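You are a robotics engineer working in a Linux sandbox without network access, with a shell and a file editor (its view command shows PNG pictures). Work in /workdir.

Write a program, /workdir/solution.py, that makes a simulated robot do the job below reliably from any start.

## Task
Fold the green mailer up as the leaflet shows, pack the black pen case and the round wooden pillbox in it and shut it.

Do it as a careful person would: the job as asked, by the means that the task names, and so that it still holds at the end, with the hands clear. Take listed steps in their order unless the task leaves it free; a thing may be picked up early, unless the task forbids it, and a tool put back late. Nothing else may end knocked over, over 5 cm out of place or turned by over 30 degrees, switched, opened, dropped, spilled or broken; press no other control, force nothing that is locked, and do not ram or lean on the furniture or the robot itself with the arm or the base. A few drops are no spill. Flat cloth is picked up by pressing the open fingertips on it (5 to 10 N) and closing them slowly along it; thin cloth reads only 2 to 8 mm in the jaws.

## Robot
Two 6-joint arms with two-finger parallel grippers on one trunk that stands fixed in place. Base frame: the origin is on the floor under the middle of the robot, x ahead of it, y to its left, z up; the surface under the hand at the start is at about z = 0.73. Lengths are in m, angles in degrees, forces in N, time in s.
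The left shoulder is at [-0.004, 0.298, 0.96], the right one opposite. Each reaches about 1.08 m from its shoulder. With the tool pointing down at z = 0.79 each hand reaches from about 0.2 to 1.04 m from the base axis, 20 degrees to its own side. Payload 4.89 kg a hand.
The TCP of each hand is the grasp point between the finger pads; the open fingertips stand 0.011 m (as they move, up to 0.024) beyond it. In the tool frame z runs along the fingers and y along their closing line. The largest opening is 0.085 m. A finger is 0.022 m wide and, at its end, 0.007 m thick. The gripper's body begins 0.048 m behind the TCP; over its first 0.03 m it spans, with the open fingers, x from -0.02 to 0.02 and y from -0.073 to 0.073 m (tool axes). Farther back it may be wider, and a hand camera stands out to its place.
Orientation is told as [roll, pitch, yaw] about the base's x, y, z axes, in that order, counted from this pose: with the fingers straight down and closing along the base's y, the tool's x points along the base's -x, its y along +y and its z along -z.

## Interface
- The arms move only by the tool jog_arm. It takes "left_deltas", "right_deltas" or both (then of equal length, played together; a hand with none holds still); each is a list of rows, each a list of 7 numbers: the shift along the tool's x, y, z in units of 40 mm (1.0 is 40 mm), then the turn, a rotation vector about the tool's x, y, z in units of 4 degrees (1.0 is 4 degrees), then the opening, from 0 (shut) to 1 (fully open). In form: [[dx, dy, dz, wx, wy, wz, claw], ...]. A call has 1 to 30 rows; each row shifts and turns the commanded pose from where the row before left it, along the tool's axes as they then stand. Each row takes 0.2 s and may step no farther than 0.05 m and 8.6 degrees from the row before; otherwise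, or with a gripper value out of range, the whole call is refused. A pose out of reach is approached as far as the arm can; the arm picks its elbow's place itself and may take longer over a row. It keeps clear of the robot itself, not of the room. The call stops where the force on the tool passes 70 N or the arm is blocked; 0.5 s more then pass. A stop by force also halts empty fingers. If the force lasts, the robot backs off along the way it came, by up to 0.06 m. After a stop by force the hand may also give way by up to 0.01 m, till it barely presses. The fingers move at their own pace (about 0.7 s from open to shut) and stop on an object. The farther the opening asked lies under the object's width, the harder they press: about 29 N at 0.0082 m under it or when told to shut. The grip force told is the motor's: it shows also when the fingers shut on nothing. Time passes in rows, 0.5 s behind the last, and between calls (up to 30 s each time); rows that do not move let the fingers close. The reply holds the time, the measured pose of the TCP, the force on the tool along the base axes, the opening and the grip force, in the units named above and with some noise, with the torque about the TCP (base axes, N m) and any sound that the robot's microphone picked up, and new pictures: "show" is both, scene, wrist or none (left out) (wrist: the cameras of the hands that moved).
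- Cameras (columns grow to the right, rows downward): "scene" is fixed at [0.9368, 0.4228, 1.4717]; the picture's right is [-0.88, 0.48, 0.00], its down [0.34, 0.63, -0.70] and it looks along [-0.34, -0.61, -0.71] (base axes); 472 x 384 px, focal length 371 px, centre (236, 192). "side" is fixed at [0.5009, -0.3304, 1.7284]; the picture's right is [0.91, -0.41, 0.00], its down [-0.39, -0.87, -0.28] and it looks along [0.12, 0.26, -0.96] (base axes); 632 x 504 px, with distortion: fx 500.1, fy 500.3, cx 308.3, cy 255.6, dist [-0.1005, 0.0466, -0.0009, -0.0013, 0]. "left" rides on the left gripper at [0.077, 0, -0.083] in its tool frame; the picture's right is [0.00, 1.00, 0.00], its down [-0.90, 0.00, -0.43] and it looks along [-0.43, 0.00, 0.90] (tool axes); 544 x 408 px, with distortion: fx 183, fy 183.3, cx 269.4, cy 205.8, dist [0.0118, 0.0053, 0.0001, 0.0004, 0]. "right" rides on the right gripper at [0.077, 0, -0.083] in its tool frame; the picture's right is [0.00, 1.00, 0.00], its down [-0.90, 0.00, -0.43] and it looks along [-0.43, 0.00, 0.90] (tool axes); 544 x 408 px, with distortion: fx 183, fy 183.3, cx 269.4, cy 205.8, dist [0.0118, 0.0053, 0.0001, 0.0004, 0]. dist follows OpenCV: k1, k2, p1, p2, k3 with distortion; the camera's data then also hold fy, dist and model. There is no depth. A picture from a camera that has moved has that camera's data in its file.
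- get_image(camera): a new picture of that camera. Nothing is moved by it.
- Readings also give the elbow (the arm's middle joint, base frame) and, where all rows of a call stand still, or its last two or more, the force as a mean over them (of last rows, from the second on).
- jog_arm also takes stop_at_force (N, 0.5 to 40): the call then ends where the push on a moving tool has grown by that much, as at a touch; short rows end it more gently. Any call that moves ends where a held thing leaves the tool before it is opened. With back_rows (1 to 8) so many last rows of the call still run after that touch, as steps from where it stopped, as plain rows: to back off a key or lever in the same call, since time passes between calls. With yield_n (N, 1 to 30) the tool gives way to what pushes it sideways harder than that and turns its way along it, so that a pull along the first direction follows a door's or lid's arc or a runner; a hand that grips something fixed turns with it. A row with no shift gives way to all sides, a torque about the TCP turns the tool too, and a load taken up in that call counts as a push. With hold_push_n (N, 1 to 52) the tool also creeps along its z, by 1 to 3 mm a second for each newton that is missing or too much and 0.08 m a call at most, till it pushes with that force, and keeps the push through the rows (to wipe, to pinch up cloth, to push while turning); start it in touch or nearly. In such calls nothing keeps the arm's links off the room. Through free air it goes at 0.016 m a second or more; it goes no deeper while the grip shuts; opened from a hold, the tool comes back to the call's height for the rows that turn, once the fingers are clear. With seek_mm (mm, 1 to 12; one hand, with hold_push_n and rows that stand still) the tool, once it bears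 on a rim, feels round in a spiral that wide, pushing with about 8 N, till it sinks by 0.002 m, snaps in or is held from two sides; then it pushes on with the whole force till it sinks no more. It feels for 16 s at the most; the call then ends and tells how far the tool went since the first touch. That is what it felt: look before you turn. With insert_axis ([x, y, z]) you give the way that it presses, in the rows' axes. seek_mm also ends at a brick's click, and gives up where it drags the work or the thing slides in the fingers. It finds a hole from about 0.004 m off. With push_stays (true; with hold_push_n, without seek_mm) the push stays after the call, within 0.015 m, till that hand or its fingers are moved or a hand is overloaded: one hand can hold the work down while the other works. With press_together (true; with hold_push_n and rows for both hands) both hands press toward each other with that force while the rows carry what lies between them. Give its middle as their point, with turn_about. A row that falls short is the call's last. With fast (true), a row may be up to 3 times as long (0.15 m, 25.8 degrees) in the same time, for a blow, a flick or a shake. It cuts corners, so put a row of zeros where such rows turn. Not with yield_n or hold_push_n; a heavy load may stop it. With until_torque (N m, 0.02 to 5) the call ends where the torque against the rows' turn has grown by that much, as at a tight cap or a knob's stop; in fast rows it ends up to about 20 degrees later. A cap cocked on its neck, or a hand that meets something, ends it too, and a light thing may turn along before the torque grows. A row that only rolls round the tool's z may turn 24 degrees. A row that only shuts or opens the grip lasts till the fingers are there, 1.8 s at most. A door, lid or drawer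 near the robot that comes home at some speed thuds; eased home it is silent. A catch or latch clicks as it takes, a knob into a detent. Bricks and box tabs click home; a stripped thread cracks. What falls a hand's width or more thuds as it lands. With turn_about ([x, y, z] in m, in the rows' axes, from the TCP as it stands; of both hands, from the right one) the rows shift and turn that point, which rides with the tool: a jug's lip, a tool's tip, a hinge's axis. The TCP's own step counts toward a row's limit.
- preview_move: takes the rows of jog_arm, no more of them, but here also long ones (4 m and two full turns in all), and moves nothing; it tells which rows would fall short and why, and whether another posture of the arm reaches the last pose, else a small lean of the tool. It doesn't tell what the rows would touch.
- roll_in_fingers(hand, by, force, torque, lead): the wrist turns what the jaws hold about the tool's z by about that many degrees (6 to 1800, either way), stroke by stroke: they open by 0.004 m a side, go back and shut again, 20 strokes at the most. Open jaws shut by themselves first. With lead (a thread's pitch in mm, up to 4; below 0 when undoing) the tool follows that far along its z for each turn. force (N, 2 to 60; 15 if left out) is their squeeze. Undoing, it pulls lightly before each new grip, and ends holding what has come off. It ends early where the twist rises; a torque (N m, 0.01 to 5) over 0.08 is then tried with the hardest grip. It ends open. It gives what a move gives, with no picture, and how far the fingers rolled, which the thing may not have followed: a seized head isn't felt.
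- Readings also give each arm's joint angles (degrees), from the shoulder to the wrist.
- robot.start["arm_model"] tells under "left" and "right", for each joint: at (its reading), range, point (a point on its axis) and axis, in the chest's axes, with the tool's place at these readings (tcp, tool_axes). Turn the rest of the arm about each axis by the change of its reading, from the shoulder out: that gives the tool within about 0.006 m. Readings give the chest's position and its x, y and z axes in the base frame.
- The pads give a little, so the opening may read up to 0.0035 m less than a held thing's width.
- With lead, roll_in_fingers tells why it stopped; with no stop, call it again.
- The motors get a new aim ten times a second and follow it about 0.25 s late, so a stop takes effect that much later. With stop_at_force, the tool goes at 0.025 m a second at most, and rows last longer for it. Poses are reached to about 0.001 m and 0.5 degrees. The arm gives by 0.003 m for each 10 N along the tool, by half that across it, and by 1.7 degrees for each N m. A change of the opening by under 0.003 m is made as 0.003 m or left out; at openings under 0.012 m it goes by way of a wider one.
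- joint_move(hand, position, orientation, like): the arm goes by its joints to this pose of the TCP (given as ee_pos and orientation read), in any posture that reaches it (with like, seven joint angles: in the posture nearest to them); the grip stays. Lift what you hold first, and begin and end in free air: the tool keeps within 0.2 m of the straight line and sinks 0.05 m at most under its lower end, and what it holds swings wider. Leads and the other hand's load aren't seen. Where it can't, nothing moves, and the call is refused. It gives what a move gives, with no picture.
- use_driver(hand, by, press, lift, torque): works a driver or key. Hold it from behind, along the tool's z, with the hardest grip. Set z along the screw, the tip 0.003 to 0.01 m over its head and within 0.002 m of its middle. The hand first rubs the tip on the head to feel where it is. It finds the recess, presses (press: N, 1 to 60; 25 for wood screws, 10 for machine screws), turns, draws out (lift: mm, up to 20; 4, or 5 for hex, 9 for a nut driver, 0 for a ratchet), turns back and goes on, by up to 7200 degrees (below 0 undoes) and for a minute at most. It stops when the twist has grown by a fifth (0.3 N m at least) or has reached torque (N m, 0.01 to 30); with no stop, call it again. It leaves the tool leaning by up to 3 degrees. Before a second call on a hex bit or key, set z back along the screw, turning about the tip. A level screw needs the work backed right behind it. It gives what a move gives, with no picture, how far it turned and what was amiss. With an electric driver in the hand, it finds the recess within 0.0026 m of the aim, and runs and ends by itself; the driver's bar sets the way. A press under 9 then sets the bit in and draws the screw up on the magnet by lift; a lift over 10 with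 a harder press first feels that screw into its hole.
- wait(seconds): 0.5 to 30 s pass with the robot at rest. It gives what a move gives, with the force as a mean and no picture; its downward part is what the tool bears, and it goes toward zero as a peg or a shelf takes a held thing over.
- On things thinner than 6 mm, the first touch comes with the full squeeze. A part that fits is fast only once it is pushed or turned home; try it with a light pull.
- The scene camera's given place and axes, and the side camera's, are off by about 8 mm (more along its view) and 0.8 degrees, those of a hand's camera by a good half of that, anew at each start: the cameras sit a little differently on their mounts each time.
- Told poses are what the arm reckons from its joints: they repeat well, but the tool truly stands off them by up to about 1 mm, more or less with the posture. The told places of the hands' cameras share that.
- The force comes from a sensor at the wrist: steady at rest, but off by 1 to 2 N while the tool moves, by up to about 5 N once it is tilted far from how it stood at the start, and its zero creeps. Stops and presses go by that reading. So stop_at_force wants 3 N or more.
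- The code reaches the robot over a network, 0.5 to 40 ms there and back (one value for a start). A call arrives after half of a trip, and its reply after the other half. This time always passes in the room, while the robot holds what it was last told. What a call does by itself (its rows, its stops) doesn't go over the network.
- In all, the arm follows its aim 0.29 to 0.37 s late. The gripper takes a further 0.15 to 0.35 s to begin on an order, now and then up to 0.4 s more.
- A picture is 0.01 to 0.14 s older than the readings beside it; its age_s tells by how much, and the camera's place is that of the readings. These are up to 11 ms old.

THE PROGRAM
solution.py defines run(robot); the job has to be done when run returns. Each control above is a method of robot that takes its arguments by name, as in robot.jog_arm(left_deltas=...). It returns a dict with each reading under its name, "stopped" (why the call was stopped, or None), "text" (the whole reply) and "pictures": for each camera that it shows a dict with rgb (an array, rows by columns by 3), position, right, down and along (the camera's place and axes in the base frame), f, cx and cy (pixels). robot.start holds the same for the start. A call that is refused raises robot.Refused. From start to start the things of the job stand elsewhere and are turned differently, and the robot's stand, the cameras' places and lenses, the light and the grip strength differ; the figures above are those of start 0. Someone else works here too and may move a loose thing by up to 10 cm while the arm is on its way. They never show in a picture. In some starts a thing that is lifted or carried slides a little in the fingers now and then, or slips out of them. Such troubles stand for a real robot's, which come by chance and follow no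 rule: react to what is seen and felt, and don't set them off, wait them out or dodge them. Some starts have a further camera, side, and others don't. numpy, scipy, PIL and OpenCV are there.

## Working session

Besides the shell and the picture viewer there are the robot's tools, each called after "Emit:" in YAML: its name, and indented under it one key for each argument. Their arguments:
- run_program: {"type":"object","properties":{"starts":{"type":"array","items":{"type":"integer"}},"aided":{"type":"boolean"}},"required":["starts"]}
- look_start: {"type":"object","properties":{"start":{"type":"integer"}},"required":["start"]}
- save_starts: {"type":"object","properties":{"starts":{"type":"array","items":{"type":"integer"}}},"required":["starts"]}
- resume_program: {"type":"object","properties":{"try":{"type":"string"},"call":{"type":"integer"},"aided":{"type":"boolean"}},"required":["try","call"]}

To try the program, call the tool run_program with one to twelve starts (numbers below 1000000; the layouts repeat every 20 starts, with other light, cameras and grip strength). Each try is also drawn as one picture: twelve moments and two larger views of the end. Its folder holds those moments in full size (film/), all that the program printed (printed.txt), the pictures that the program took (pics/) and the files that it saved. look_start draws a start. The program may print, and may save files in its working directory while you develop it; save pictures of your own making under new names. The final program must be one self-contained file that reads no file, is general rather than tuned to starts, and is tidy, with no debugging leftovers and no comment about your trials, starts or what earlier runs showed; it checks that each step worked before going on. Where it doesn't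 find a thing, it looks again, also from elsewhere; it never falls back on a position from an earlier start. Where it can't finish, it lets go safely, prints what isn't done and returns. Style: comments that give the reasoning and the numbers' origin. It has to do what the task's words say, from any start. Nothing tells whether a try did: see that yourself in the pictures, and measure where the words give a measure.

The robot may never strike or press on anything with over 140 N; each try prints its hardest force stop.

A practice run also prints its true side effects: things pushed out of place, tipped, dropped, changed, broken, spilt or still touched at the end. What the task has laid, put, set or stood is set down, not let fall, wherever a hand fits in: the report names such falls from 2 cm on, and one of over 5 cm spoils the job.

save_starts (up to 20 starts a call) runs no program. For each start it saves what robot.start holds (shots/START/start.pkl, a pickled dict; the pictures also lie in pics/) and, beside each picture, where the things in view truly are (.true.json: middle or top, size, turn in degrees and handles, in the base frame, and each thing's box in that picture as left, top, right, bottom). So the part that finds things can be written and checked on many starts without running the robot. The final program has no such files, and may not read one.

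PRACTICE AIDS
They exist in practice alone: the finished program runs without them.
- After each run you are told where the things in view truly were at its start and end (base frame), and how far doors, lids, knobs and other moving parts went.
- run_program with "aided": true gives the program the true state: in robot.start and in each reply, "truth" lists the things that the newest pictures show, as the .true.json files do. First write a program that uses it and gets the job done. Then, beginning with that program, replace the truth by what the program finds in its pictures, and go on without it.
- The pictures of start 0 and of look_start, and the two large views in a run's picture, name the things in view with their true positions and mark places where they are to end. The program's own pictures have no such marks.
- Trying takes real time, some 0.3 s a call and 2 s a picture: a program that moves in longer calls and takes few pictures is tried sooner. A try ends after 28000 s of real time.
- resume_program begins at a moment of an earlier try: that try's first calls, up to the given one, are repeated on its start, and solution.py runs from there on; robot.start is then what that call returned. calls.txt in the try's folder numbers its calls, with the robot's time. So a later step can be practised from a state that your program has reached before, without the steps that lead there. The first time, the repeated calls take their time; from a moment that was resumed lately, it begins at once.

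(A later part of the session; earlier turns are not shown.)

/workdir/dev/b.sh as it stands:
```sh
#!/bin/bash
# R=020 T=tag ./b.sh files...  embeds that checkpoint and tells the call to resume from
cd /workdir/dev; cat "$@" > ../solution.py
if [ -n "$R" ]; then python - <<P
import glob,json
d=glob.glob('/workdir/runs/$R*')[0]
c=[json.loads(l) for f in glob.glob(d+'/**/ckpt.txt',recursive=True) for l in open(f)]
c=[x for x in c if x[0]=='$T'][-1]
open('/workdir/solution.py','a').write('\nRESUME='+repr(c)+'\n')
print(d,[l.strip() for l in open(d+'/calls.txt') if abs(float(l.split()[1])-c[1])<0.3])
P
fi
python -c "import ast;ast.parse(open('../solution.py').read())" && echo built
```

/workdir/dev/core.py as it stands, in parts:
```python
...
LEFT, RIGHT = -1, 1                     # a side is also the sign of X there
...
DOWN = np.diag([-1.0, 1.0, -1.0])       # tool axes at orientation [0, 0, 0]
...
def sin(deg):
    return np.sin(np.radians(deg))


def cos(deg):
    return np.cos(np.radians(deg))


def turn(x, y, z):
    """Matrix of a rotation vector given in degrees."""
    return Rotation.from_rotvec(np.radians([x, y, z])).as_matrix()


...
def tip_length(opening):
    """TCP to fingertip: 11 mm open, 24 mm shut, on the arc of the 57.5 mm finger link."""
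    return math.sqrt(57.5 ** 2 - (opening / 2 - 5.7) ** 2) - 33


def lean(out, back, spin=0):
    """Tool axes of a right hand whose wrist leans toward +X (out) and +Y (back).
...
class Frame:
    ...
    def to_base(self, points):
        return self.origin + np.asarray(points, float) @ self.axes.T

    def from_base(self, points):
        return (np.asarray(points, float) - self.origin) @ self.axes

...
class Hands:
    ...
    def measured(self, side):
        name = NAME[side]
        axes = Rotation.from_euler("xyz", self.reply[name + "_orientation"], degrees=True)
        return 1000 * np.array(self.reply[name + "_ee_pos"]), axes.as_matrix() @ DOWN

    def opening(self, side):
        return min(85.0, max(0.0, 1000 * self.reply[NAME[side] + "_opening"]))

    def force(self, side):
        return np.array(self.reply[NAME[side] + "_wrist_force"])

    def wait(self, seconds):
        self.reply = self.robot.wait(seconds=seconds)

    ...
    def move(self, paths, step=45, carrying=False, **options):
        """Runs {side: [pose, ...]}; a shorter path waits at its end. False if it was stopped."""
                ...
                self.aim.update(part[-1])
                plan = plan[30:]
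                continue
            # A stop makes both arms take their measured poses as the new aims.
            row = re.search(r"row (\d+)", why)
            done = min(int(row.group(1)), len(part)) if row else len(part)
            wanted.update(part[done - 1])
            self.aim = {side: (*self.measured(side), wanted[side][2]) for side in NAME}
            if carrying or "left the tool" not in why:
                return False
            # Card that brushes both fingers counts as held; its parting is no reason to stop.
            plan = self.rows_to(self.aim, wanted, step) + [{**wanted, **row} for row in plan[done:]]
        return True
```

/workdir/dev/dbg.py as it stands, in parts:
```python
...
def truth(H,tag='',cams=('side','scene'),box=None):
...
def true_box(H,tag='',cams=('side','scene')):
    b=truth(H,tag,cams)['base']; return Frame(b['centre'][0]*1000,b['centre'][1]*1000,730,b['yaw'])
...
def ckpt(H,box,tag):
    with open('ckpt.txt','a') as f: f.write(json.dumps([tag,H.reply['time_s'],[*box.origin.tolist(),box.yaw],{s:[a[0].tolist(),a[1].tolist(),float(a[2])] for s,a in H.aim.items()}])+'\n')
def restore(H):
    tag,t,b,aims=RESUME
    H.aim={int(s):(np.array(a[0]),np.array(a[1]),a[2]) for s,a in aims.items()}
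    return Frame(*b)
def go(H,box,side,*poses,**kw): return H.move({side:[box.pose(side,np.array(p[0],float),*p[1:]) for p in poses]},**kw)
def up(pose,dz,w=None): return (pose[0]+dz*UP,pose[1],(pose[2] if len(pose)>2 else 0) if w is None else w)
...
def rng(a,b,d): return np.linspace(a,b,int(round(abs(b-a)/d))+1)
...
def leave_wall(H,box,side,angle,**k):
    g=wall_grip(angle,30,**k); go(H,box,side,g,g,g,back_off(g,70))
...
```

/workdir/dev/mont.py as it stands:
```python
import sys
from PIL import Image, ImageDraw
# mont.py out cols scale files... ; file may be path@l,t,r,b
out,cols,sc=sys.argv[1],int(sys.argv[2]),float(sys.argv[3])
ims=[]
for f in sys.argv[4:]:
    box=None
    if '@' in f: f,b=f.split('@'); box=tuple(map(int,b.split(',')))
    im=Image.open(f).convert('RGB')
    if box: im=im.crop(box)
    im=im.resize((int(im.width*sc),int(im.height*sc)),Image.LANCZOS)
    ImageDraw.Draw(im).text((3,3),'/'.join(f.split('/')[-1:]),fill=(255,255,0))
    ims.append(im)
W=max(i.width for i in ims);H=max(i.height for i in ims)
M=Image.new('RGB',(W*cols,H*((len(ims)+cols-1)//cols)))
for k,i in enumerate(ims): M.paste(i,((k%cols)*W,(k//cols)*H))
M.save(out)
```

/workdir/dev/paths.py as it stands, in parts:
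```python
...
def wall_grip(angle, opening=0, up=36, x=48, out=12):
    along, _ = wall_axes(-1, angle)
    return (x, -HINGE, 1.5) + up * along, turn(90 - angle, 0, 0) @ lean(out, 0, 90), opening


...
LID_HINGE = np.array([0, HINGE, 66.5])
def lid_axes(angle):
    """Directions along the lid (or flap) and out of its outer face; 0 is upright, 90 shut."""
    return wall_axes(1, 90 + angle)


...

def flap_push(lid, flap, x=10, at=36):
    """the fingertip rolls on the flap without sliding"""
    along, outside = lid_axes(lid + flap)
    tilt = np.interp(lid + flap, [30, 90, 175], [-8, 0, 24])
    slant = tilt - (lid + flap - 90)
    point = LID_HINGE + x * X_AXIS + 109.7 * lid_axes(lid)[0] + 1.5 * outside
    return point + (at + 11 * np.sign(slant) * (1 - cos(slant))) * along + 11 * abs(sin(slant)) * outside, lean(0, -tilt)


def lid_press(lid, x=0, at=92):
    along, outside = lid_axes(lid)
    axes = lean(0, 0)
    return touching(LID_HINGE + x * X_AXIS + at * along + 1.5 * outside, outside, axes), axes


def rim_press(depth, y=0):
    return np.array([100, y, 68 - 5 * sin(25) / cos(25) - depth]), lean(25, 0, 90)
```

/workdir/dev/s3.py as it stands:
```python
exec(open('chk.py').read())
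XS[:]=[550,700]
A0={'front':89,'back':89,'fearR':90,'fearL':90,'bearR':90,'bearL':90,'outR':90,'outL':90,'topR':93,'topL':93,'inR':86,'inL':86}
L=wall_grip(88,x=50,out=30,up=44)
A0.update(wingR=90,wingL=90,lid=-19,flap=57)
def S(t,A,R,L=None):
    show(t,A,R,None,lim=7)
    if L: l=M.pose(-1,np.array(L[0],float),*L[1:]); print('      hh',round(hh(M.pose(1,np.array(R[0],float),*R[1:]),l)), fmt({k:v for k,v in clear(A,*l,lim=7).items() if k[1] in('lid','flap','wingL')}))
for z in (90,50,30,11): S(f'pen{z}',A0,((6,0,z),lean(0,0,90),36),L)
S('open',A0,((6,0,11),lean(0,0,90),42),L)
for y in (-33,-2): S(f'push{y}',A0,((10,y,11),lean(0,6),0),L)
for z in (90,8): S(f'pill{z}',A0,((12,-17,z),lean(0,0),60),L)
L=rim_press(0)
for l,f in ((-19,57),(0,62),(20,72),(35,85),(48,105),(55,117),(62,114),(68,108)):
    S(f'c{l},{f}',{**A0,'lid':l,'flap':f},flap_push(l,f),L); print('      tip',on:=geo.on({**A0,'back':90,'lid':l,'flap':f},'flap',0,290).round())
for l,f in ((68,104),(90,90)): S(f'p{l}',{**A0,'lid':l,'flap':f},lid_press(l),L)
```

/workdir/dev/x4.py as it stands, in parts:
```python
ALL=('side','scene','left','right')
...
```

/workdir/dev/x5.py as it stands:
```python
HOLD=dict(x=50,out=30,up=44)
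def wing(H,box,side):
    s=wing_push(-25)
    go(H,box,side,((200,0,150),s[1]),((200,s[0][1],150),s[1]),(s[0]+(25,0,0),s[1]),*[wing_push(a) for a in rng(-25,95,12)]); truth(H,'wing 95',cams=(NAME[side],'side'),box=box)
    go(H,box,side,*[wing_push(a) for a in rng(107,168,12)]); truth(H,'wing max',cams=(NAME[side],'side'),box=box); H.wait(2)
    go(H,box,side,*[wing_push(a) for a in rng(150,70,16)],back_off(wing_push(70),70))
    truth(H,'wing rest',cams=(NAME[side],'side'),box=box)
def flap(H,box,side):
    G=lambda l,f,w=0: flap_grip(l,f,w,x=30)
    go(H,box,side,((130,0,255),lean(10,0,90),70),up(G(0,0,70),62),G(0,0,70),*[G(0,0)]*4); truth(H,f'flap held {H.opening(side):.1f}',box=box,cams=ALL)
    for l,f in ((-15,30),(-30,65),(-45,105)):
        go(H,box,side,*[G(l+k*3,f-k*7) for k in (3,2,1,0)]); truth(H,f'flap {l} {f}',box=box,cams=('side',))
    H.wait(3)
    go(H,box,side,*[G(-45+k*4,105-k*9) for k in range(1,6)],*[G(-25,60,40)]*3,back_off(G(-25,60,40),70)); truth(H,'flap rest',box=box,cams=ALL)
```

```bash
cd /workdir/dev; cat >> x5.py <<'E'
def hold_rim(H,box,side):
    go(H,box,side,((150,-10,200),rim_press(0)[1]),rim_press(-30),rim_press(-6)); f=H.force(side)
    go(H,box,side,rim_press(6),step=4); print('rim',(H.force(side)-f)@box.axes)
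def pick(H,t,width,z,yaw):
    c=np.array(t['centre'])*1000; A=turn(0,0,yaw)@DOWN
    P=lambda h,w:(np.array([c[0],c[1],730+h+tip_length(width)]),A,w)
    p,a,w=H.aim[RIGHT]
    H.move({RIGHT:[(np.array([p[0],p[1]-60,900]),a,w),P(130,width+30),P(z,width+30),*[P(z,0)]*4]}); print('grip',H.opening(RIGHT),H.reply['right_grip_force'])
    H.move({RIGHT:[P(95,0)]},carrying=True)
def pack(H,box):
    o=truth(H)
    y=o['pen']['yaw']; y=(y+45)%180-45
    pick(H,o['pen'],36,7,y)
    T=lambda x,y,z,A,w,width:(box.to_base((x,y,z+tip_length(width))),box.axes@A,w)
    A=lean(0,0,90)
    H.move({RIGHT:[T(190,-45,95,A,0,36),T(5,-45,95,A,0,36),T(5,0,90,A,0,36),T(5,0,30,A,0,36)]},carrying=True); truth(H,'pen over',box=box,cams=ALL)
    H.move({RIGHT:[T(5,0,4,A,0,36)]},step=4,stop_at_force=4); print(box.from_base(H.measured(RIGHT)[0])-(0,0,tip_length(36)))
    p,a,w=H.aim[RIGHT]
    H.move({RIGHT:[(p,a,42)]*3+[(p+(0,0,30),a,42),T(5,-20,95,A,42,36)]}); truth(H,'pen down',box=box,cams=ALL); print(box.from_base(np.array(truth(H,cams=ALL)['pen']['centre'])*1000))
    B=lean(0,6)
    go(H,box,RIGHT,((5,-35,95),lean(0,0,45)),((5,-36,90),B),((5,-34,11),B)); go(H,box,RIGHT,((5,3,11),B),step=8); go(H,box,RIGHT,((5,-10,11),B),((5,-30,95),lean(0,0)))
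    o=truth(H,'pushed',box=box,cams=ALL); print(box.from_base(np.array(o['pen']['centre'])*1000),o['pen']['yaw'])
    go(H,box,RIGHT,((190,-45,95),lean(0,0)))
    pick(H,o['pill'],51,5,0)
    A=lean(0,0)
    H.move({RIGHT:[T(190,-45,95,A,0,51),T(5,-40,95,A,0,51),T(5,-17,90,A,0,51),T(5,-17,25,A,0,51)]},carrying=True)
    H.move({RIGHT:[T(5,-17,2,A,0,51)]},step=4,stop_at_force=4); print(box.from_base(H.measured(RIGHT)[0])-(0,0,tip_length(51)))
    p,a,w=H.aim[RIGHT]
    H.move({RIGHT:[(p,a,62)]*3+[(p+(0,0,30),a,62),T(5,-25,95,A,62,51)]}); o=truth(H,'pill down',box=box,cams=ALL); print(box.from_base(np.array(o['pill']['centre'])*1000))
CLOSE=[(-19,57),(-10,59),(0,62),(10,66),(20,72),(28,78),(35,85),(42,95),(48,105),(52,112),(55,117),(59,116),(62,114),(65,111),(68,108)]
def close(H,box):
    s=flap_push(*CLOSE[0]); out=lid_axes(sum(CLOSE[0]))[1]
    go(H,box,RIGHT,((10,-60,150),lean(0,-15)),((10,-50,250),lean(0,-15)),(np.array([10,s[0][1]+20,250]),s[1]),(s[0]+25*out,s[1]),s)
    for a,b in ((1,5),(5,9),(9,11),(11,15)):
        go(H,box,RIGHT,*[flap_push(*c) for c in CLOSE[a:b]],step=15); truth(H,f'close {CLOSE[b-1]}',box=box,cams=('side','scene'))
    e=flap_push(*CLOSE[-1])
    go(H,box,RIGHT,(e[0]+(0,-22,8),e[1]),(e[0]+(0,-22,65),lean(0,-10))); truth(H,'tucked',box=box,cams=ALL)
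    go(H,box,RIGHT,up(lid_press(60),15),*[lid_press(a) for a in rng(62,86,6)]); truth(H,'86',box=box,cams=ALL)
    go(H,box,RIGHT,up(lid_press(90),-8),step=3); truth(H,'pressed',box=box,cams=ALL)
    H.wait(3); go(H,box,RIGHT,up(lid_press(90),10),up(lid_press(90),100)); truth(H,'released',box=box,cams=ALL)
    go(H,box,LEFT,rim_press(-10),((160,0,180),rim_press(0)[1])); H.wait(10); truth(H,'end',box=box,cams=ALL)
E
cat > m.py <<'E'
def main(H):
    box=restore(H)
    hold_rim(H,box,LEFT); go(H,box,RIGHT,wall_grip(88,**HOLD)); leave_wall(H,box,RIGHT,88,**HOLD)
    pack(H,box); ckpt(H,box,'packed')
    close(H,box)
E
R=029 T=flap ./b.sh core.py paths.py dbg.py x4.py x5.py m.py
```

```text
/workdir/runs/029_start17 ['226 292.0 s jog_arm', '227 292.0 s get_image', '228 292.0 s get_image', '229 292.0 s get_image', '230 292.0 s get_image']
built
```

Emit:
resume_program:
  try: "runs/029_start17"
  call: 226
  aided: true

```text
start 17: the program ran to its end; ended at 370 s after 80 calls; force stops 0; side effects: none; picture: runs/030_start17/film.png
truly, at the start (base frame, m): green mailer middle [0.522, -0.023, 0.731], turned -88.0 degrees; black pen case middle [0.785, -0.282, 0.739], turned 151.0 degrees; green mailer inside top [0.526, -0.023, 0.733], turned -88.0 degrees; round wooden pillbox middle [0.658, -0.239, 0.74], turned 148.0 degrees; green mailer left outer wall middle [0.519, 0.103, 0.731], turned to -0.0 degrees (shut 90.0, open 0.0); green mailer left back ear middle [0.606, 0.095, 0.731], turned to 0.0 degrees (shut 90.0, open 0.0); green mailer left wall top middle [0.518, 0.139, 0.731], turned to 0.0 degrees (shut 90.0, open 0.0); green mailer back wall middle [0.611, -0.02, 0.731], turned to -0.0 degrees (shut 90.0, open 0.0);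 green mailer left inner wall middle [0.517, 0.174, 0.731], turned to 0.0 degrees (shut 90.0, open 0.0); green mailer left front ear middle [0.431, 0.09, 0.731], turned to -0.0 degrees (shut 90.0, open 0.0); green mailer left lid wing middle [0.696, 0.088, 0.731], turned to 0.0 degrees (shut 90.0, open 0.0); green mailer front wall middle [0.433, -0.025, 0.731], turned to -0.0 degrees (shut 90.0, open 0.0); green mailer lid middle [0.698, -0.018, 0.731], turned to -0.0 degrees (shut 90.0, open 0.0); green mailer right back ear middle [0.613, -0.135, 0.731], turned to 0.0 degrees (shut 90.0, open 0.0); green mailer right outer wall middle [0.525, -0.149, 0.731], turned to -0.0 degrees (shut 90.0, open 0.0); green mailer right inner wall middle [0.527, -0.22, 0.731], turned to 0.0 degrees (shut 90.0, open 0.0)
truly, at the end (base frame, m): green mailer middle [0.616, 0.033, 0.731], turned -89.0 degrees; black pen case middle [0.642, 0.032, 0.742], turned -88.0 degrees; green mailer inside top [0.62, 0.033, 0.733], turned -89.0 degrees; round wooden pillbox middle [0.588, 0.029, 0.743], turned 149.0 degrees; green mailer tuck flap middle [0.594, 0.032, 0.897], turned to 57.2 degrees (shut 90.0, open 0.0); green mailer lid middle [0.648, 0.033, 0.846], turned to 26.7 degrees (shut 90.0, open 0.0); green mailer left lid wing middle [0.624, 0.115, 0.835], turned to 88.7 degrees (shut 90.0, open 0.0); green mailer right lid wing middle [0.628, -0.049, 0.835], turned to 89.6 degrees (shut 90.0, open 0.0); green mailer front wall middle [0.56, 0.031, 0.764], turned to 89.5 degrees (shut 90.0, open 0.0); green mailer left wall top middle [0.614, 0.123, 0.796], turned to 92.9 degrees (shut 90.0, open 0.0); green mailer right wall top middle [0.619, -0.058, 0.796], turned to 92.9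 degrees (shut 90.0, open 0.0); green mailer left outer wall middle [0.614, 0.126, 0.764], turned to 89.6 degrees (shut 90.0, open 0.0); green mailer left inner wall middle [0.614, 0.119, 0.764], turned to 86.5 degrees (shut 90.0, open 0.0); green mailer right inner wall middle [0.618, -0.054, 0.764], turned to 86.5 degrees (shut 90.0, open 0.0); green mailer right outer wall middle [0.619, -0.061, 0.764], turned to 89.6 degrees (shut 90.0, open 0.0); green mailer back wall middle [0.673, 0.034, 0.764], turned to 90.1 degrees (shut 90.0, open 0.0)
truly, parts that move: green mailer left outer wall turns from 90 (shut) to 0 (open) degrees: -0 at the start, -0 to 89.6 on the way, 89.6 at the end; green mailer left back ear turns from 90 (shut) to 0 (open) degrees: 0 at the start, 0 to 89.5 on the way, 89.5 at the end; green mailer left wall top turns from 90 (shut) to 0 (open) degrees: 0 at the start, 0 to 93 on the way, 92.9 at the end; green mailer back wall turns from 90 (shut) to 0 (open) degrees: -0 at the start, -0 to 91.2 on the way, 90.1 at the end; green mailer left inner wall turns from 90 (shut) to 0 (open) degrees: 0 at the start, 0 to 86.5 on the way, 86.5 at the end; green mailer left front ear turns from 90 (shut) to 0 (open) degrees: -0 at the start, -0 to 89.5 on the way, 89.5 at the end; green mailer left lid wing turns from 90 (shut) to 0 (open) degrees: 0 at the start, 0 to 159.1 on the way, 88.7 at the end; green mailer front wall turns from 90 (shut) to 0 (open) degrees: -0 at the start, -0 to 91.2 on the way, 89.5 at the end
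 outL=90 topL=93 topR=93 wingL=89 wingR=90 FL [-0.2  1.2 -0.2] FR [ 0.   0.1 -0.7]
[ 3.  -1.1 12. ]
[pushed] t=323 ([0.577, 0.032, 0.731], -89.0, 0) B=90 F=89 feL=90 flap=54 inL=86 inR=86 lid=-19 outL=90 outR=90 topL=93 topR=93 wingL=89 wingR=90 FL [-0.2 -0.2 -0.6] FR [-0.4 -0.1 -0.5]
[ 2.6 33.  12. ] -88.0
grip 51.7 29.7
STOP stopped in row 6 (right hand): the force on the tool changed by as much as was asked; the commanded pose now lies on the row's line, as far along as t
  >> stopped in row 6 (right hand): the force on the tool changed by as much as was asked; the commanded pose now lies on the row's line, as far along as the tool got
[  5.3 -16.3   8.8]
[pill down] t=338 ([0.577, 0.031, 0.731], -89.0, 0) B=90 F=89 flap=54 inL=86 inR=86 lid=-19 outL=90 outR=90 topL=93 topR=93 wingL=89 wingR=90 FL [-1.3 -0.1 -0.4] FR [-0.1  0.3  0.2]
[  4.7 -17.1  13. ]
[close (20, 72)] t=343 ([0.571, 0.031, 0.731], -90.0, 0) B=91 F=89 flap=74 inL=86 inR=86 lid=17 outL=90 outR=90 topL=93 topR=93 wingL=89 wingR=90 FL [-0.7 -1.3 -0.6] FR [-1.1 -0.1  2.8]
[close (48, 105)] t=345 ([0.581, 0.031, 0.731], -89.0, 0) B=91 F=89 flap=92 inL=86 inR=86 lid=45 outL=90 outR=90 topL=93 topR=93 wingL=89 wingR=90 FL [-0.5 -0.8 -0.5] FR [-0.1 -1.7  2.9]
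[close (55, 117)] t=346 ([0.589, 0.031, 0.731], -89.0, 0) B=91 F=89 flap=91 inL=86 inR=86 lid=50 outL=90 outR=90 topL=93 topR=93 wingL=89 wingR=90 FL [-0.7 -1.  -0.7] FR [-0.3 -1.4  2.8]
[close (68, 108)] t=348 ([0.59, 0.031, 0.731], -89.0, 0) B=91 F=89 flap=88 inL=86 inR=86 lid=57 outL=90 outR=90 topL=93 topR=93 wingL=89 wingR=90 FL [-0.6 -1.  -0.7] FR [ 0.1 -0.9  1.6]
[tucked] t=349 ([0.59, 0.031, 0.731], -89.0, 0) B=91 F=89 flap=57 inL=86 inR=86 lid=26 outL=90 outR=90 topL=93 topR=93 wingL=89 wingR=90 FL [-0.3 -1.  -0.6] FR [-0.7 -0.1 -0.7]
[86] t=352 ([0.614, 0.033, 0.731], -88.0, 0) B=90 F=90 flap=84 inL=86 inR=86 lid=43 outL=90 outR=90 topL=93 topR=93 wingL=89 wingR=90 FL [-0.8 -0.3 -0.7] FR [-0.8 -0.9  1.8]
[pressed] t=354 ([0.615, 0.033, 0.731], -89.0, 0) B=90 F=90 flap=88 inL=86 inR=86 lid=48 outL=90 outR=90 topL=93 topR=93 wingL=89 wingR=90 FL [-0.8 -0.7 -0.7] FR [-0.4 -0.7  1.7]
[released] t=358 ([0.616, 0.033, 0.731], -89.0, 0) B=90 F=90 flap=57 inL=86 inR=86 lid=27 outL=90 outR=90 topL=93 topR=93 wingL=89 wingR=90 FL [-0.4 -0.1 -0.8] FR [-0.5  0.3  0.3]
[end] t=370 ([0.616, 0.033, 0.731], -89.0, 0) B=90 F=90 flap=57 inL=86 inR=86 lid=27 outL=90 outR=90 topL=93 topR=93 wingL=89 wingR=90 FL [-0.8  0.1 -0.7] FR [-0.4 -0.2  0.2]
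```

```bash
cd /workdir; head -14 runs/030_start17/printed.txt | cut -c1-260
```

```text
rim [-1.5  0.3  8.4]
[] t=299 ([0.573, 0.032, 0.731], -89.0, 0) F=89 beL=90 feL=90 feR=90 inL=86 inR=86 outL=90 outR=90 topL=93 topR=93 wingL=89 wingR=90 FL [-0.7  1.2  7.3] FR [-0.8  0.9 -0.5]
grip 35.3 29.7
[pen over] t=312 ([0.573, 0.032, 0.731], -89.0, 0) B=90 F=89 beL=90 beR=90 feL=90 feR=90 inL=86 inR=86 lid=-19 outL=90 outR=90 topL=93 topR=93 wingL=89 wingR=90 FL [-1.5 -1.   7.8] FR [ 0.   0.  -0.1]
STOP stopped in row 7 (right hand): the force on the tool changed by as much as was asked; the commanded pose now lies on the row's line, as far along as t
  >> stopped in row 7 (right hand): the force on the tool changed by as much as was asked; the commanded pose now lies on the row's line, as far along as the tool got
[ 3.8 -0.2  9.9]
[pen down] t=317 ([0.573, 0.032, 0.731], -89.0, 0) B=90 F=89 feL=90 flap=57 inL=86 inR=86 lid=-19 outL=90 outR=90 topL=93 topR=93 wingL=89 wingR=90 FL [-1.2 -0.2 -0.2] FR [-0.1  0.  -0.7]
[] t=317 ([0.573, 0.032, 0.731], -89.0, 0) B=90 F=89 feL=90 flap=57 inL=86 inR=86 lid=-19 outL=90 topL=93 topR=93 wingL=89 wingR=90 FL [-0.2  1.2 -0.2] FR [ 0.   0.1 -0.7]
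[ 3.  -1.1 12. ]
[pushed] t=323 ([0.577, 0.032, 0.731], -89.0, 0) B=90 F=89 feL=90 flap=54 inL=86 inR=86 lid=-19 outL=90 outR=90 topL=93 topR=93 wingL=89 wingR=90 FL [-0.2 -0.2 -0.6] FR [-0.4 -0.1 -0.5]
[ 2.6 33.  12. ] -88.0
grip 51.7 29.7
STOP stopped in row 6 (right hand): the force on the tool changed by as much as was asked; the commanded pose now lies on the row's line, as far along as t
```

View /workdir/runs/030_start17/film.png

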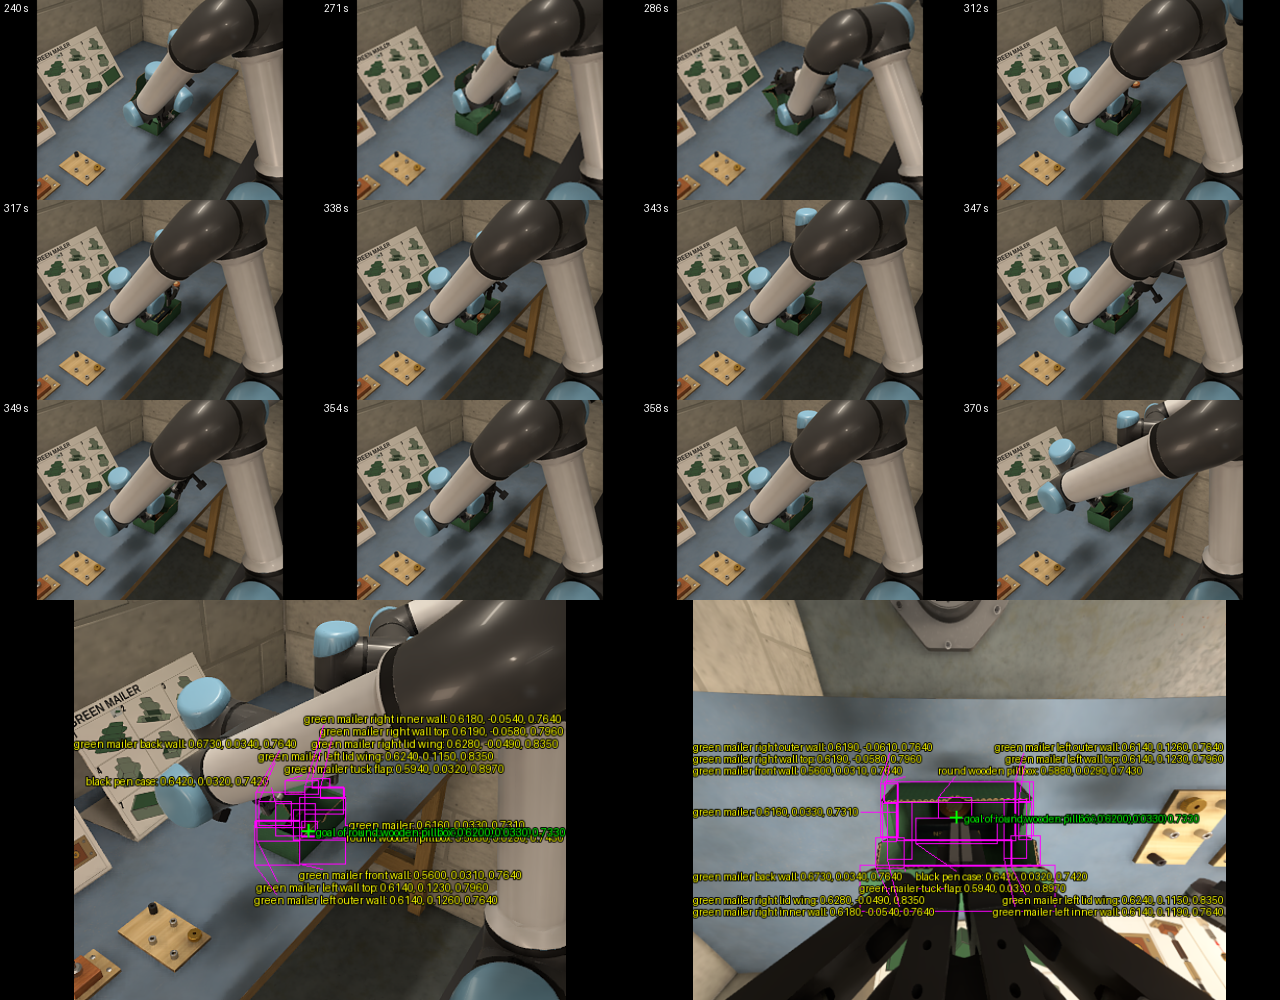

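```bash
cd /workdir/dev; python - <<'E'
s=open('core.py').read()
s=s.replace('''            if carrying or "left the tool" not in why:
                return False
''','''            if carrying or "left the tool" not in why:
                idle = {side: [pose] for side, pose in wanted.items() if side not in paths}
                if idle and "stop_at_force" in options:
                    self.move(idle)     # the hand that holds the box has to press again
                return False
''')
open('core.py','w').write(s)
E
cat > m.py <<'E'
def main(H):
    restore(H); box=true_box(H)
    go(H,box,LEFT,rim_press(-6),rim_press(8),step=4)
    close(H,box)
E
R=030 T=packed ./b.sh core.py paths.py dbg.py x4.py x5.py m.py
```

```text
/workdir/runs/030_start17 ['262 337.9 s jog_arm', '263 337.9 s get_image', '264 338.0 s get_image', '265 338.0 s get_image', '266 338.0 s get_image']
built
```

Emit:
resume_program:
  try: "runs/030_start17"
  call: 262
  aided: true

```text
start 17: the program ran to its end; ended at 373 s after 43 calls; force stops 0; side effects: order box flap is still touched; picture: runs/031_start17/film.png
truly, at the start (base frame, m): green mailer middle [0.522, -0.023, 0.731], turned -88.0 degrees; black pen case middle [0.785, -0.282, 0.739], turned 151.0 degrees; green mailer inside top [0.526, -0.023, 0.733], turned -88.0 degrees; round wooden pillbox middle [0.658, -0.239, 0.74], turned 148.0 degrees; green mailer left outer wall middle [0.519, 0.103, 0.731], turned to -0.0 degrees (shut 90.0, open 0.0); green mailer left back ear middle [0.606, 0.095, 0.731], turned to 0.0 degrees (shut 90.0, open 0.0); green mailer left wall top middle [0.518, 0.139, 0.731], turned to 0.0 degrees (shut 90.0, open 0.0); green mailer back wall middle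 [0.611, -0.02, 0.731], turned to -0.0 degrees (shut 90.0, open 0.0); green mailer left inner wall middle [0.517, 0.174, 0.731], turned to 0.0 degrees (shut 90.0, open 0.0); green mailer left front ear middle [0.431, 0.09, 0.731], turned to -0.0 degrees (shut 90.0, open 0.0); green mailer left lid wing middle [0.696, 0.088, 0.731], turned to 0.0 degrees (shut 90.0, open 0.0); green mailer front wall middle [0.433, -0.025, 0.731], turned to -0.0 degrees (shut 90.0, open 0.0); green mailer lid middle [0.698, -0.018, 0.731], turned to -0.0 degrees (shut 90.0, open 0.0); green mailer right back ear middle [0.613, -0.135, 0.731], turned to 0.0 degrees (shut 90.0, open 0.0); green mailer right outer wall middle [0.525, -0.149, 0.731], turned to -0.0 degrees (shut 90.0, open 0.0); green mailer right inner wall middle [0.527, -0.22, 0.731], turned to 0.0 degrees (shut 90.0, open 0.0)
truly, at the end (base frame, m): green mailer middle [0.579, 0.031, 0.732], turned -88.0 degrees; black pen case middle [0.608, 0.03, 0.743], turned -87.0 degrees; green mailer inside top [0.583, 0.031, 0.733], turned -88.0 degrees; round wooden pillbox middle [0.558, 0.027, 0.743], turned 150.0 degrees; green mailer tuck flap middle [0.581, 0.031, 0.907], turned to 67.4 degrees (shut 90.0, open 0.0); green mailer lid middle [0.623, 0.032, 0.85], turned to 15.5 degrees (shut 90.0, open 0.0); green mailer left lid wing middle [0.598, 0.114, 0.844], turned to 88.7 degrees (shut 90.0, open 0.0); green mailer right lid wing middle [0.602, -0.051, 0.844], turned to 89.6 degrees (shut 90.0, open 0.0); green mailer left wall top middle [0.577, 0.121, 0.797], turned to 92.9 degrees (shut 90.0, open 0.0); green mailer front wall middle [0.522, 0.029, 0.764], turned to 89.6 degrees (shut 90.0, open 0.0); green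 mailer right wall top middle [0.582, -0.059, 0.797], turned to 92.9 degrees (shut 90.0, open 0.0); green mailer right front ear middle [0.55, -0.06, 0.763], turned to 89.5 degrees (shut 90.0, open 0.0); green mailer left inner wall middle [0.577, 0.117, 0.764], turned to 86.5 degrees (shut 90.0, open 0.0); green mailer left outer wall middle [0.577, 0.125, 0.764], turned to 89.6 degrees (shut 90.0, open 0.0); green mailer right inner wall middle [0.581, -0.055, 0.764], turned to 86.5 degrees (shut 90.0, open 0.0); green mailer back wall middle [0.636, 0.033, 0.764], turned to 89.0 degrees (shut 90.0, open 0.0)
truly, parts that move: green mailer left outer wall turns from 90 (shut) to 0 (open) degrees: -0 at the start, -0 to 90.1 on the way, 89.6 at the end; green mailer left back ear turns from 90 (shut) to 0 (open) degrees: 0 at the start, 0 to 89.6 on the way, 89.5 at the end; green mailer left wall top turns from 90 (shut) to 0 (open) degrees: 0 at the start, 0 to 92.9 on the way, 92.9 at the end; green mailer back wall turns from 90 (shut) to 0 (open) degrees: -0 at the start, -0 to 91.2 on the way, 89 at the end; green mailer left inner wall turns from 90 (shut) to 0 (open) degrees: 0 at the start, 0 to 86.5 on the way, 86.5 at the end; green mailer left front ear turns from 90 (shut) to 0 (open) degrees: -0 at the start, -0 to -0 on the way, -0 at the end; green mailer left lid wing turns from 90 (shut) to 0 (open) degrees: 0 at the start, 0 to 88.8 on the way, 88.7 at the end; green mailer front wall turns from 90 (shut) to 0 (open) degrees: -0 at the start, -0 to 89.6 on the way, 89.6 at the end
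[] t=338 ([0.577, 0.031, 0.731], -89.0, 0) B=90 F=89 beL=90 flap=54 inL=86 inR=86 lid=-19 outL=90 outR=90 topL=93 topR=93 wingL=89 wingR=90 FL [-0.1  1.3 -0.4] FR [0.3 0.1 0.2]
[close (20, 72)] t=346 ([0.577, 0.031, 0.731], -89.0, 0) B=91 F=89 beL=90 flap=71 inL=86 inR=86 lid=18 outL=90 topL=93 topR=93 wingL=89 wingR=90 FL [-1.1 -3.3 13.7] FR [-0.1  0.9  1.5]
[close (48, 105)] t=348 ([0.577, 0.031, 0.731], -89.0, 0) B=91 F=89 beL=90 flap=100 inL=86 inR=86 lid=46 outL=90 topL=93 topR=93 wingL=89 wingR=90 FL [-1.7 -2.9 13.3] FR [ 0.5 -3.6  4.1]
[close (55, 117)] t=349 ([0.579, 0.031, 0.731], -89.0, 0) B=90 F=89 beL=90 flap=107 inL=86 inR=86 lid=52 outL=90 outR=90 topL=93 topR=93 wingL=89 wingR=90 FL [-1.  -2.1 14.1] FR [-0.2 -4.1  3.5]
[close (68, 108)] t=350 ([0.579, 0.031, 0.731], -89.0, 0) B=90 F=90 beL=90 flap=103 inL=86 inR=86 lid=59 outL=90 outR=90 topL=93 topR=93 wingL=89 wingR=90 FL [-1.  -2.1 13.1] FR [-0.6 -2.8  2.5]
[tucked] t=352 ([0.579, 0.031, 0.731], -89.0, 0) B=90 F=90 beL=90 flap=60 inL=86 inR=86 lid=29 outL=90 outR=90 topL=93 topR=93 wingL=89 wingR=90 FL [-1.2 -2.4 13.4] FR [-0.9 -1.  -0.4]
[86] t=354 ([0.579, 0.031, 0.731], -88.0, 0) B=88 F=90 flap=119 inL=86 inR=86 lid=31 outL=90 outR=90 topL=93 topR=93 wingL=89 wingR=90 FL [-1.3 -1.6 13.3] FR [ 0.4 -2.1  1.9]
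[pressed] t=356 ([0.579, 0.031, 0.731], -88.0, 0) B=89 F=90 flap=126 inL=86 inR=86 lid=38 outL=90 outR=90 topL=93 topR=93 wingL=89 wingR=90 FL [-1.  -1.6 12.9] FR [-0.1 -2.3  2.3]
[released] t=361 ([0.579, 0.031, 0.731], -88.0, 0) B=89 F=90 flap=67 inL=86 inR=86 lid=15 outL=90 outR=90 topL=93 topR=93 wingL=89 wingR=90 FL [-1.3 -1.7 12.8] FR [-0.2 -0.8 -0.3]
[end] t=373 ([0.579, 0.031, 0.732], -88.0, 0) B=89 F=90 feR=90 flap=67 inL=86 inR=86 lid=16 outL=90 outR=90 topL=93 topR=93 wingL=89 wingR=90 FL [-0.1 -0.4 -0.3] FR [-0.4  0.  -0.5]
```

```bash
cd /workdir/dev; python - <<'E'
s=open('paths.py').read()
i=s.index('def flap_push'); j=s.index('def rim_press')
s=s[:i]+'''def on_lid(lid, reach):
    along, outside = lid_axes(lid)
    return LID_HINGE + reach * along + 1.5 * outside


def straddle(lid, flap, opening=50, at=37):
    """near finger on the flap, far finger on the lid"""
    along, outside = lid_axes(lid + flap)
    near = LID_HINGE + 109.7 * lid_axes(lid)[0] + at * along + 1.5 * outside
    depth = (on_lid(lid, 0) - near) @ lid_axes(lid)[1]
    tilt = max(-8, lid - 90 + math.degrees(math.asin(min(1, depth / opening))))
    axes, across = lean(0, -tilt, 90), np.array([0, cos(tilt), sin(tilt)])
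    near = near + max(0, 7 * across @ outside) * outside
    return near + opening / 2 * across, axes, opening


def lid_press(lid, reach, tilt=10):
    """far finger of the open hand on the lid"""
    return on_lid(lid, reach) - 42.5 * np.array([0, cos(tilt), sin(tilt)]), lean(0, -tilt, 90), 85


'''+s[j:]
open('paths.py','w').write(s)
s=open('x5.py').read()
s=s[:s.index('CLOSE=')]+'''CLOSE=[(-19,57),(-10,59),(0,62),(10,66),(20,72),(28,80),(35,90),(41,100),(46,110),(50,116),(54,119),(58,119),(62,117),(65,115),(68,113)]
def close(H,box):
    s=straddle(*CLOSE[0]); out=lid_axes(sum(CLOSE[0]))[1]
    go(H,box,RIGHT,((10,-60,150),lean(0,-15,40)),((10,-50,250),lean(0,-15,90),50),(np.array([0,s[0][1]+20,250]),s[1],50),(s[0]+25*out,s[1],50),s)
    for a,b in ((1,5),(5,9),(9,11),(11,13),(13,15)):
        go(H,box,RIGHT,*[straddle(*c) for c in CLOSE[a:b]],step=15); truth(H,f'close {CLOSE[b-1]}',box=box,cams=('side','scene','right'))
    go(H,box,RIGHT,lid_press(70,58),lid_press(72,62),step=6); truth(H,'tucked',box=box,cams=ALL)
    go(H,box,RIGHT,*[lid_press(a,62+(a-72)*2) for a in rng(75,87,3)]); truth(H,'87',box=box,cams=ALL)
    go(H,box,RIGHT,up(lid_press(90,98),-8),step=3); truth(H,'pressed',box=box,cams=ALL)
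    H.wait(3); go(H,box,RIGHT,up(lid_press(90,98),10),up(lid_press(90,98),100)); truth(H,'released',box=box,cams=ALL)
    go(H,box,LEFT,rim_press(-10),((160,0,180),rim_press(0)[1])); H.wait(10); truth(H,'end',box=box,cams=ALL)
'''
open('x5.py','w').write(s)
s=open('s3.py').read()
s=s[:s.index('for z in (90,50')]+'''L=rim_press(0)
for l,f in [(-19,57),(0,62),(20,72),(35,90),(41,100),(46,110),(50,116),(54,119),(58,119),(62,117),(65,115),(68,113)]:
    r=straddle(l,f); S(f'c{l},{f} tilt {np.degrees(np.arcsin(r[1][1,2])):.0f} flaptip {geo.on({**A0,"back":90,"lid":l,"flap":f},"flap",0,290).round()}',{**A0,'back':90,'lid':l,'flap':f},r,L)
for l,f,r in ((70,104,58),(80,95,78),(90,90,98)): S(f'p{l}',{**A0,'back':90,'lid':l,'flap':f},lid_press(l,r),L)
'''
open('s3.py','w').write(s)
E
python s3.py; R=030 T=packed ./b.sh core.py paths.py dbg.py x4.py x5.py m.py
```

```text
c-19,57 tilt -8 flaptip [  0.  56. 217.] tip=[  0.  99. 200.] tip1/flap:-0 [700,0:straight-0]
      hh 96 
c0,62 tilt -8 flaptip [  0.   5. 204.] tip=[  0.  50. 194.] tip1/flap:-0 []
      hh 83 
c20,72 tilt -8 flaptip [  0. -40. 168.] tip=[  0.   7. 166.] tip1/flap:0 []
      hh 68 
c35,90 tilt -5 flaptip [  0. -55. 123.] tip=[  0. -13. 134.] tip-1/lid:-0 tip1/flap:-0 []
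      hh 53 tip-1/wingL:7 tip1/wingL:7
c41,100 tilt 1 flaptip [  0. -52. 104.] tip=[  0. -15. 122.] tip-1/lid:-0 tip1/flap:0 []
      hh 49 tip-1/wingL:7 tip1/wingL:7
c46,110 tilt 3 flaptip [  0. -46.  89.] tip=[  0. -14. 111.] tip1/flap:-0 tip-1/lid:-0 []
      hh 44 tip-1/wingL:7 tip1/wingL:7
c50,116 tilt 5 flaptip [  0. -42.  80.] tip=[  0. -13. 104.] tip-1/lid:-0 tip1/flap:0 []
      hh 41 tip-1/wingL:7 tip1/wingL:7
c54,119 tilt 8 flaptip [  0. -39.  73.] tip=[  0. -13.  98.] tip-1/lid:-0 tip1/flap:0 []
      hh 39 tip-1/wingL:7 tip1/wingL:7
c58,119 tilt 12 flaptip [  0. -40.  66.] tip=[  0. -15.  93.] tip-1/lid:-0 tip1/flap:0 []
      hh 37 tip-1/wingL:7 tip1/wingL:7
c62,117 tilt 17 flaptip [  0. -41.  59.] tip=[  0. -19.  88.] tip-1/lid:-0 tip1/flap:0 []
      hh 37 tip-1/wingL:7 tip1/wingL:7
c65,115 tilt 21 flaptip [  0. -43.  54.] tip=[  0. -21.  85.] tip-1/lid:-0 tip1/flap:-0 []
      hh 41 tip-1/wingL:7 tip1/wingL:7
c68,113 tilt 24 flaptip [  0. -44.  49.] tip=[  0. -23.  81.] tip1/flap:0 tip-1/lid:0 tip1/front:3 []
      hh 46 tip-1/wingL:7 tip1/wingL:7
p70 tip=[  0. -39.  80.] tip-1/lid:-0 []
      hh 40 tip-1/wingL:7 tip1/wingL:7
p80 tip=[  0. -62.  74.] tip-1/lid:-0 []
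      hh 54 tip-1/wingL:7 tip1/wingL:7
p90 tip=[  0. -83.  61.] tip-1/lid:-0 []
      hh 70 
/workdir/runs/030_start17 ['262 337.9 s jog_arm', '263 337.9 s get_image', '264 338.0 s get_image', '265 338.0 s get_image', '266 338.0 s get_image']
built
```

```bash
cd /workdir/dev; sed -i 's/,(65,115),(68,113)\]/,(65,115)]/; s/(11,13),(13,15))/(11,13),(13,14))/' x5.py; R=030 T=packed ./b.sh core.py paths.py dbg.py x4.py x5.py m.py
```

```text
/workdir/runs/030_start17 ['262 337.9 s jog_arm', '263 337.9 s get_image', '264 338.0 s get_image', '265 338.0 s get_image', '266 338.0 s get_image']
built
```

Emit:
resume_program:
  try: "runs/030_start17"
  call: 262
  aided: true

```text
start 17: the program ran to its end; ended at 355 s after 30 calls; force stops 1, the hardest at 70 N; side effects: order box lid is still touched; order box flap is still touched; order box left roll is still touched; picture: runs/032_start17/film.png
truly, at the start (base frame, m): green mailer middle [0.522, -0.023, 0.731], turned -88.0 degrees; black pen case middle [0.785, -0.282, 0.739], turned 151.0 degrees; green mailer inside top [0.526, -0.023, 0.733], turned -88.0 degrees; round wooden pillbox middle [0.658, -0.239, 0.74], turned 148.0 degrees; green mailer left outer wall middle [0.519, 0.103, 0.731], turned to -0.0 degrees (shut 90.0, open 0.0); green mailer left back ear middle [0.606, 0.095, 0.731], turned to 0.0 degrees (shut 90.0, open 0.0); green mailer left wall top middle [0.518, 0.139, 0.731], turned to 0.0 degrees (shut 90.0, open 0.0); green mailer back wall middle [0.611, -0.02, 0.731], turned to -0.0 degrees (shut 90.0, open 0.0); green mailer left inner wall middle [0.517, 0.174, 0.731], turned to 0.0 degrees (shut 90.0, open 0.0); green mailer left front ear middle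 [0.431, 0.09, 0.731], turned to -0.0 degrees (shut 90.0, open 0.0); green mailer left lid wing middle [0.696, 0.088, 0.731], turned to 0.0 degrees (shut 90.0, open 0.0); green mailer front wall middle [0.433, -0.025, 0.731], turned to -0.0 degrees (shut 90.0, open 0.0); green mailer lid middle [0.698, -0.018, 0.731], turned to -0.0 degrees (shut 90.0, open 0.0); green mailer right back ear middle [0.613, -0.135, 0.731], turned to 0.0 degrees (shut 90.0, open 0.0); green mailer right outer wall middle [0.525, -0.149, 0.731], turned to -0.0 degrees (shut 90.0, open 0.0); green mailer right inner wall middle [0.527, -0.22, 0.731], turned to 0.0 degrees (shut 90.0, open 0.0)
truly, at the end (base frame, m): green mailer middle [0.566, 0.03, 0.731], turned -90.0 degrees; black pen case middle [0.594, 0.029, 0.742], turned -89.0 degrees; green mailer inside top [0.57, 0.03, 0.733], turned -90.0 degrees; round wooden pillbox middle [0.543, 0.027, 0.743], turned 148.0 degrees; green mailer tuck flap middle [0.514, 0.031, 0.852], turned to 73.8 degrees (shut 90.0, open 0.0); green mailer left wall top middle [0.566, 0.121, 0.796], turned to 92.9 degrees (shut 90.0, open 0.0); green mailer left lid wing middle [0.564, 0.113, 0.814], turned to 88.9 degrees (shut 90.0, open 0.0); green mailer lid middle [0.58, 0.03, 0.832], turned to 48.5 degrees (shut 90.0, open 0.0); green mailer left outer wall middle [0.566, 0.124, 0.764], turned to 89.7 degrees (shut 90.0, open 0.0); green mailer front wall middle [0.509, 0.031, 0.764], turned to 89.5 degrees (shut 90.0, open 0.0); green mailer right lid wing middle [0.564, -0.052, 0.814], turned to 89.6 degrees (shut 90.0, open 0.0); green mailer right wall top middle [0.565, -0.06, 0.796], turned to 92.9 degrees (shut 90.0, open 0.0); green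 mailer back wall middle [0.622, 0.03, 0.764], turned to 90.6 degrees (shut 90.0, open 0.0); green mailer right front ear middle [0.534, -0.06, 0.763], turned to 89.5 degrees (shut 90.0, open 0.0); green mailer right inner wall middle [0.565, -0.056, 0.764], turned to 86.4 degrees (shut 90.0, open 0.0); green mailer right outer wall middle [0.565, -0.063, 0.764], turned to 89.6 degrees (shut 90.0, open 0.0)
truly, parts that move: green mailer left outer wall turns from 90 (shut) to 0 (open) degrees: -0 at the start, -0 to 90.4 on the way, 89.7 at the end; green mailer left back ear turns from 90 (shut) to 0 (open) degrees: 0 at the start, 0 to 0 on the way, 0 at the end; green mailer left wall top turns from 90 (shut) to 0 (open) degrees: 0 at the start, 0 to 92.9 on the way, 92.9 at the end; green mailer back wall turns from 90 (shut) to 0 (open) degrees: -0 at the start, -0 to 91.2 on the way, 90.6 at the end; green mailer left inner wall turns from 90 (shut) to 0 (open) degrees: 0 at the start, 0 to 86.5 on the way, 86.5 at the end; green mailer left front ear turns from 90 (shut) to 0 (open) degrees: -0 at the start, -0 to 90.1 on the way, 90.1 at the end; green mailer left lid wing turns from 90 (shut) to 0 (open) degrees: 0 at the start, 0 to 88.9 on the way, 88.9 at the end; green mailer front wall turns from 90 (shut) to 0 (open) degrees: -0 at the start, -0 to 89.5 on the way, 89.5 at the end
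[] t=338 ([0.577, 0.031, 0.731], -89.0, 0) B=90 F=89 flap=54 inL=86 inR=86 lid=-19 outL=90 outR=90 topL=93 topR=93 wingL=89 wingR=90 FL [-0.1  1.3 -0.4] FR [0.3 0.1 0.2]
[close (20, 72)] t=347 ([0.577, 0.031, 0.731], -89.0, 0) B=91 F=89 flap=70 inL=86 inR=86 lid=19 outL=90 outR=90 topL=93 topR=93 wingL=89 wingR=90 FL [-0.5 -2.8 14. ] FR [-0.9  0.8  1.2]
[close (46, 110)] t=349 ([0.577, 0.031, 0.731], -89.0, 0) B=91 F=89 flap=105 inR=86 lid=44 outL=90 outR=90 topL=93 topR=93 wingL=89 wingR=90 FL [-1.  -2.5 13.6] FR [-0.  -2.8  3.7]
[close (54, 119)] t=350 ([0.577, 0.031, 0.731], -89.0, 0) B=90 F=89 feL=90 flap=114 inL=86 inR=86 lid=52 outL=90 outR=90 topL=93 topR=93 wingL=89 wingR=90 FL [-0.9 -2.6 13.4] FR [-0.4 -3.1  4.3]
[close (62, 117)] t=351 ([0.577, 0.031, 0.731], -89.0, 0) B=91 F=89 feL=90 feR=90 flap=114 inL=86 inR=86 lid=59 outL=90 topL=93 topR=93 wingL=89 wingR=90 FL [-0.9 -2.5 13.6] FR [ 0.1 -2.3  2.9]
[close (65, 115)] t=352 ([0.578, 0.031, 0.731], -89.0, 0) B=91 F=89 feL=90 feR=90 flap=112 inL=86 inR=86 lid=62 outL=90 outR=90 topL=93 topR=93 wingL=89 wingR=90 FL [-0.7 -2.6 13.4] FR [-2.  -1.6  2.4]
[tucked] t=354 ([0.572, 0.031, 0.731], -90.0, 0) B=91 F=89 feL=90 feR=90 flap=69 inL=86 inR=86 lid=50 outL=90 outR=90 topL=93 topR=93 wingL=89 wingR=90 FL [-1.8 -1.9 12. ] FR [ 2.2 10.4 20.5]
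STOP stopped in row 2 (left hand): the force on the tool passed its limit at 70 N (the readings are from after the stop); the commanded pose is now the mea
['time_s: 354.7', 'right_ee_pos: [0.5348, 0.0312, 0.8332]', 'right_orientation: [-16.1, -0.1, 90.0]', 'right_wrist_force: [-1.7, 0.1, 3.8]', 'right_ft_torque: [-0.08, -0.27, -0.03]', 'right_opening: 0.0857', 'right_grip_force: 0.0', 'right_joint angles: [35.2, 31.4, 0.0, 104.2, 149.0, 99.1, -55.9]', 'right_elbow: [0.2368, -0.2869, 1.3229]', "right joints allow a turn about the tool's z of: [230.0, -120.0]", 'stops so far: 1, the hardest at 70 N', 'stopped in row 2 (left hand): the force on the tool passed its limit at 70 N (the readings are from after the stop); the commanded pose is now the measured one']
failed stop
```

```bash
cd /workdir; ls runs/032_start17/pics/*right.png; ls runs/032_start17/pics/*right.png | tail -4 | sed 's/$/@100,60,440,340/' | xargs python dev/mont.py a.png 2 1.8; cat runs/032_start17/calls.txt | tail -12
```

```text
runs/032_start17/pics/313_right.png
runs/032_start17/pics/317_right.png
runs/032_start17/pics/321_right.png
runs/032_start17/pics/325_right.png
runs/032_start17/pics/329_right.png
runs/032_start17/pics/334_right.png
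281 351.1 s get_image
282 351.1 s get_image
283 352.1 s jog_arm
284 352.1 s get_image
285 352.1 s get_image
286 352.1 s get_image
287 353.8 s jog_arm
288 353.8 s get_image
289 353.8 s get_image
290 353.8 s get_image
291 353.8 s get_image
292 354.7 s jog_arm
```

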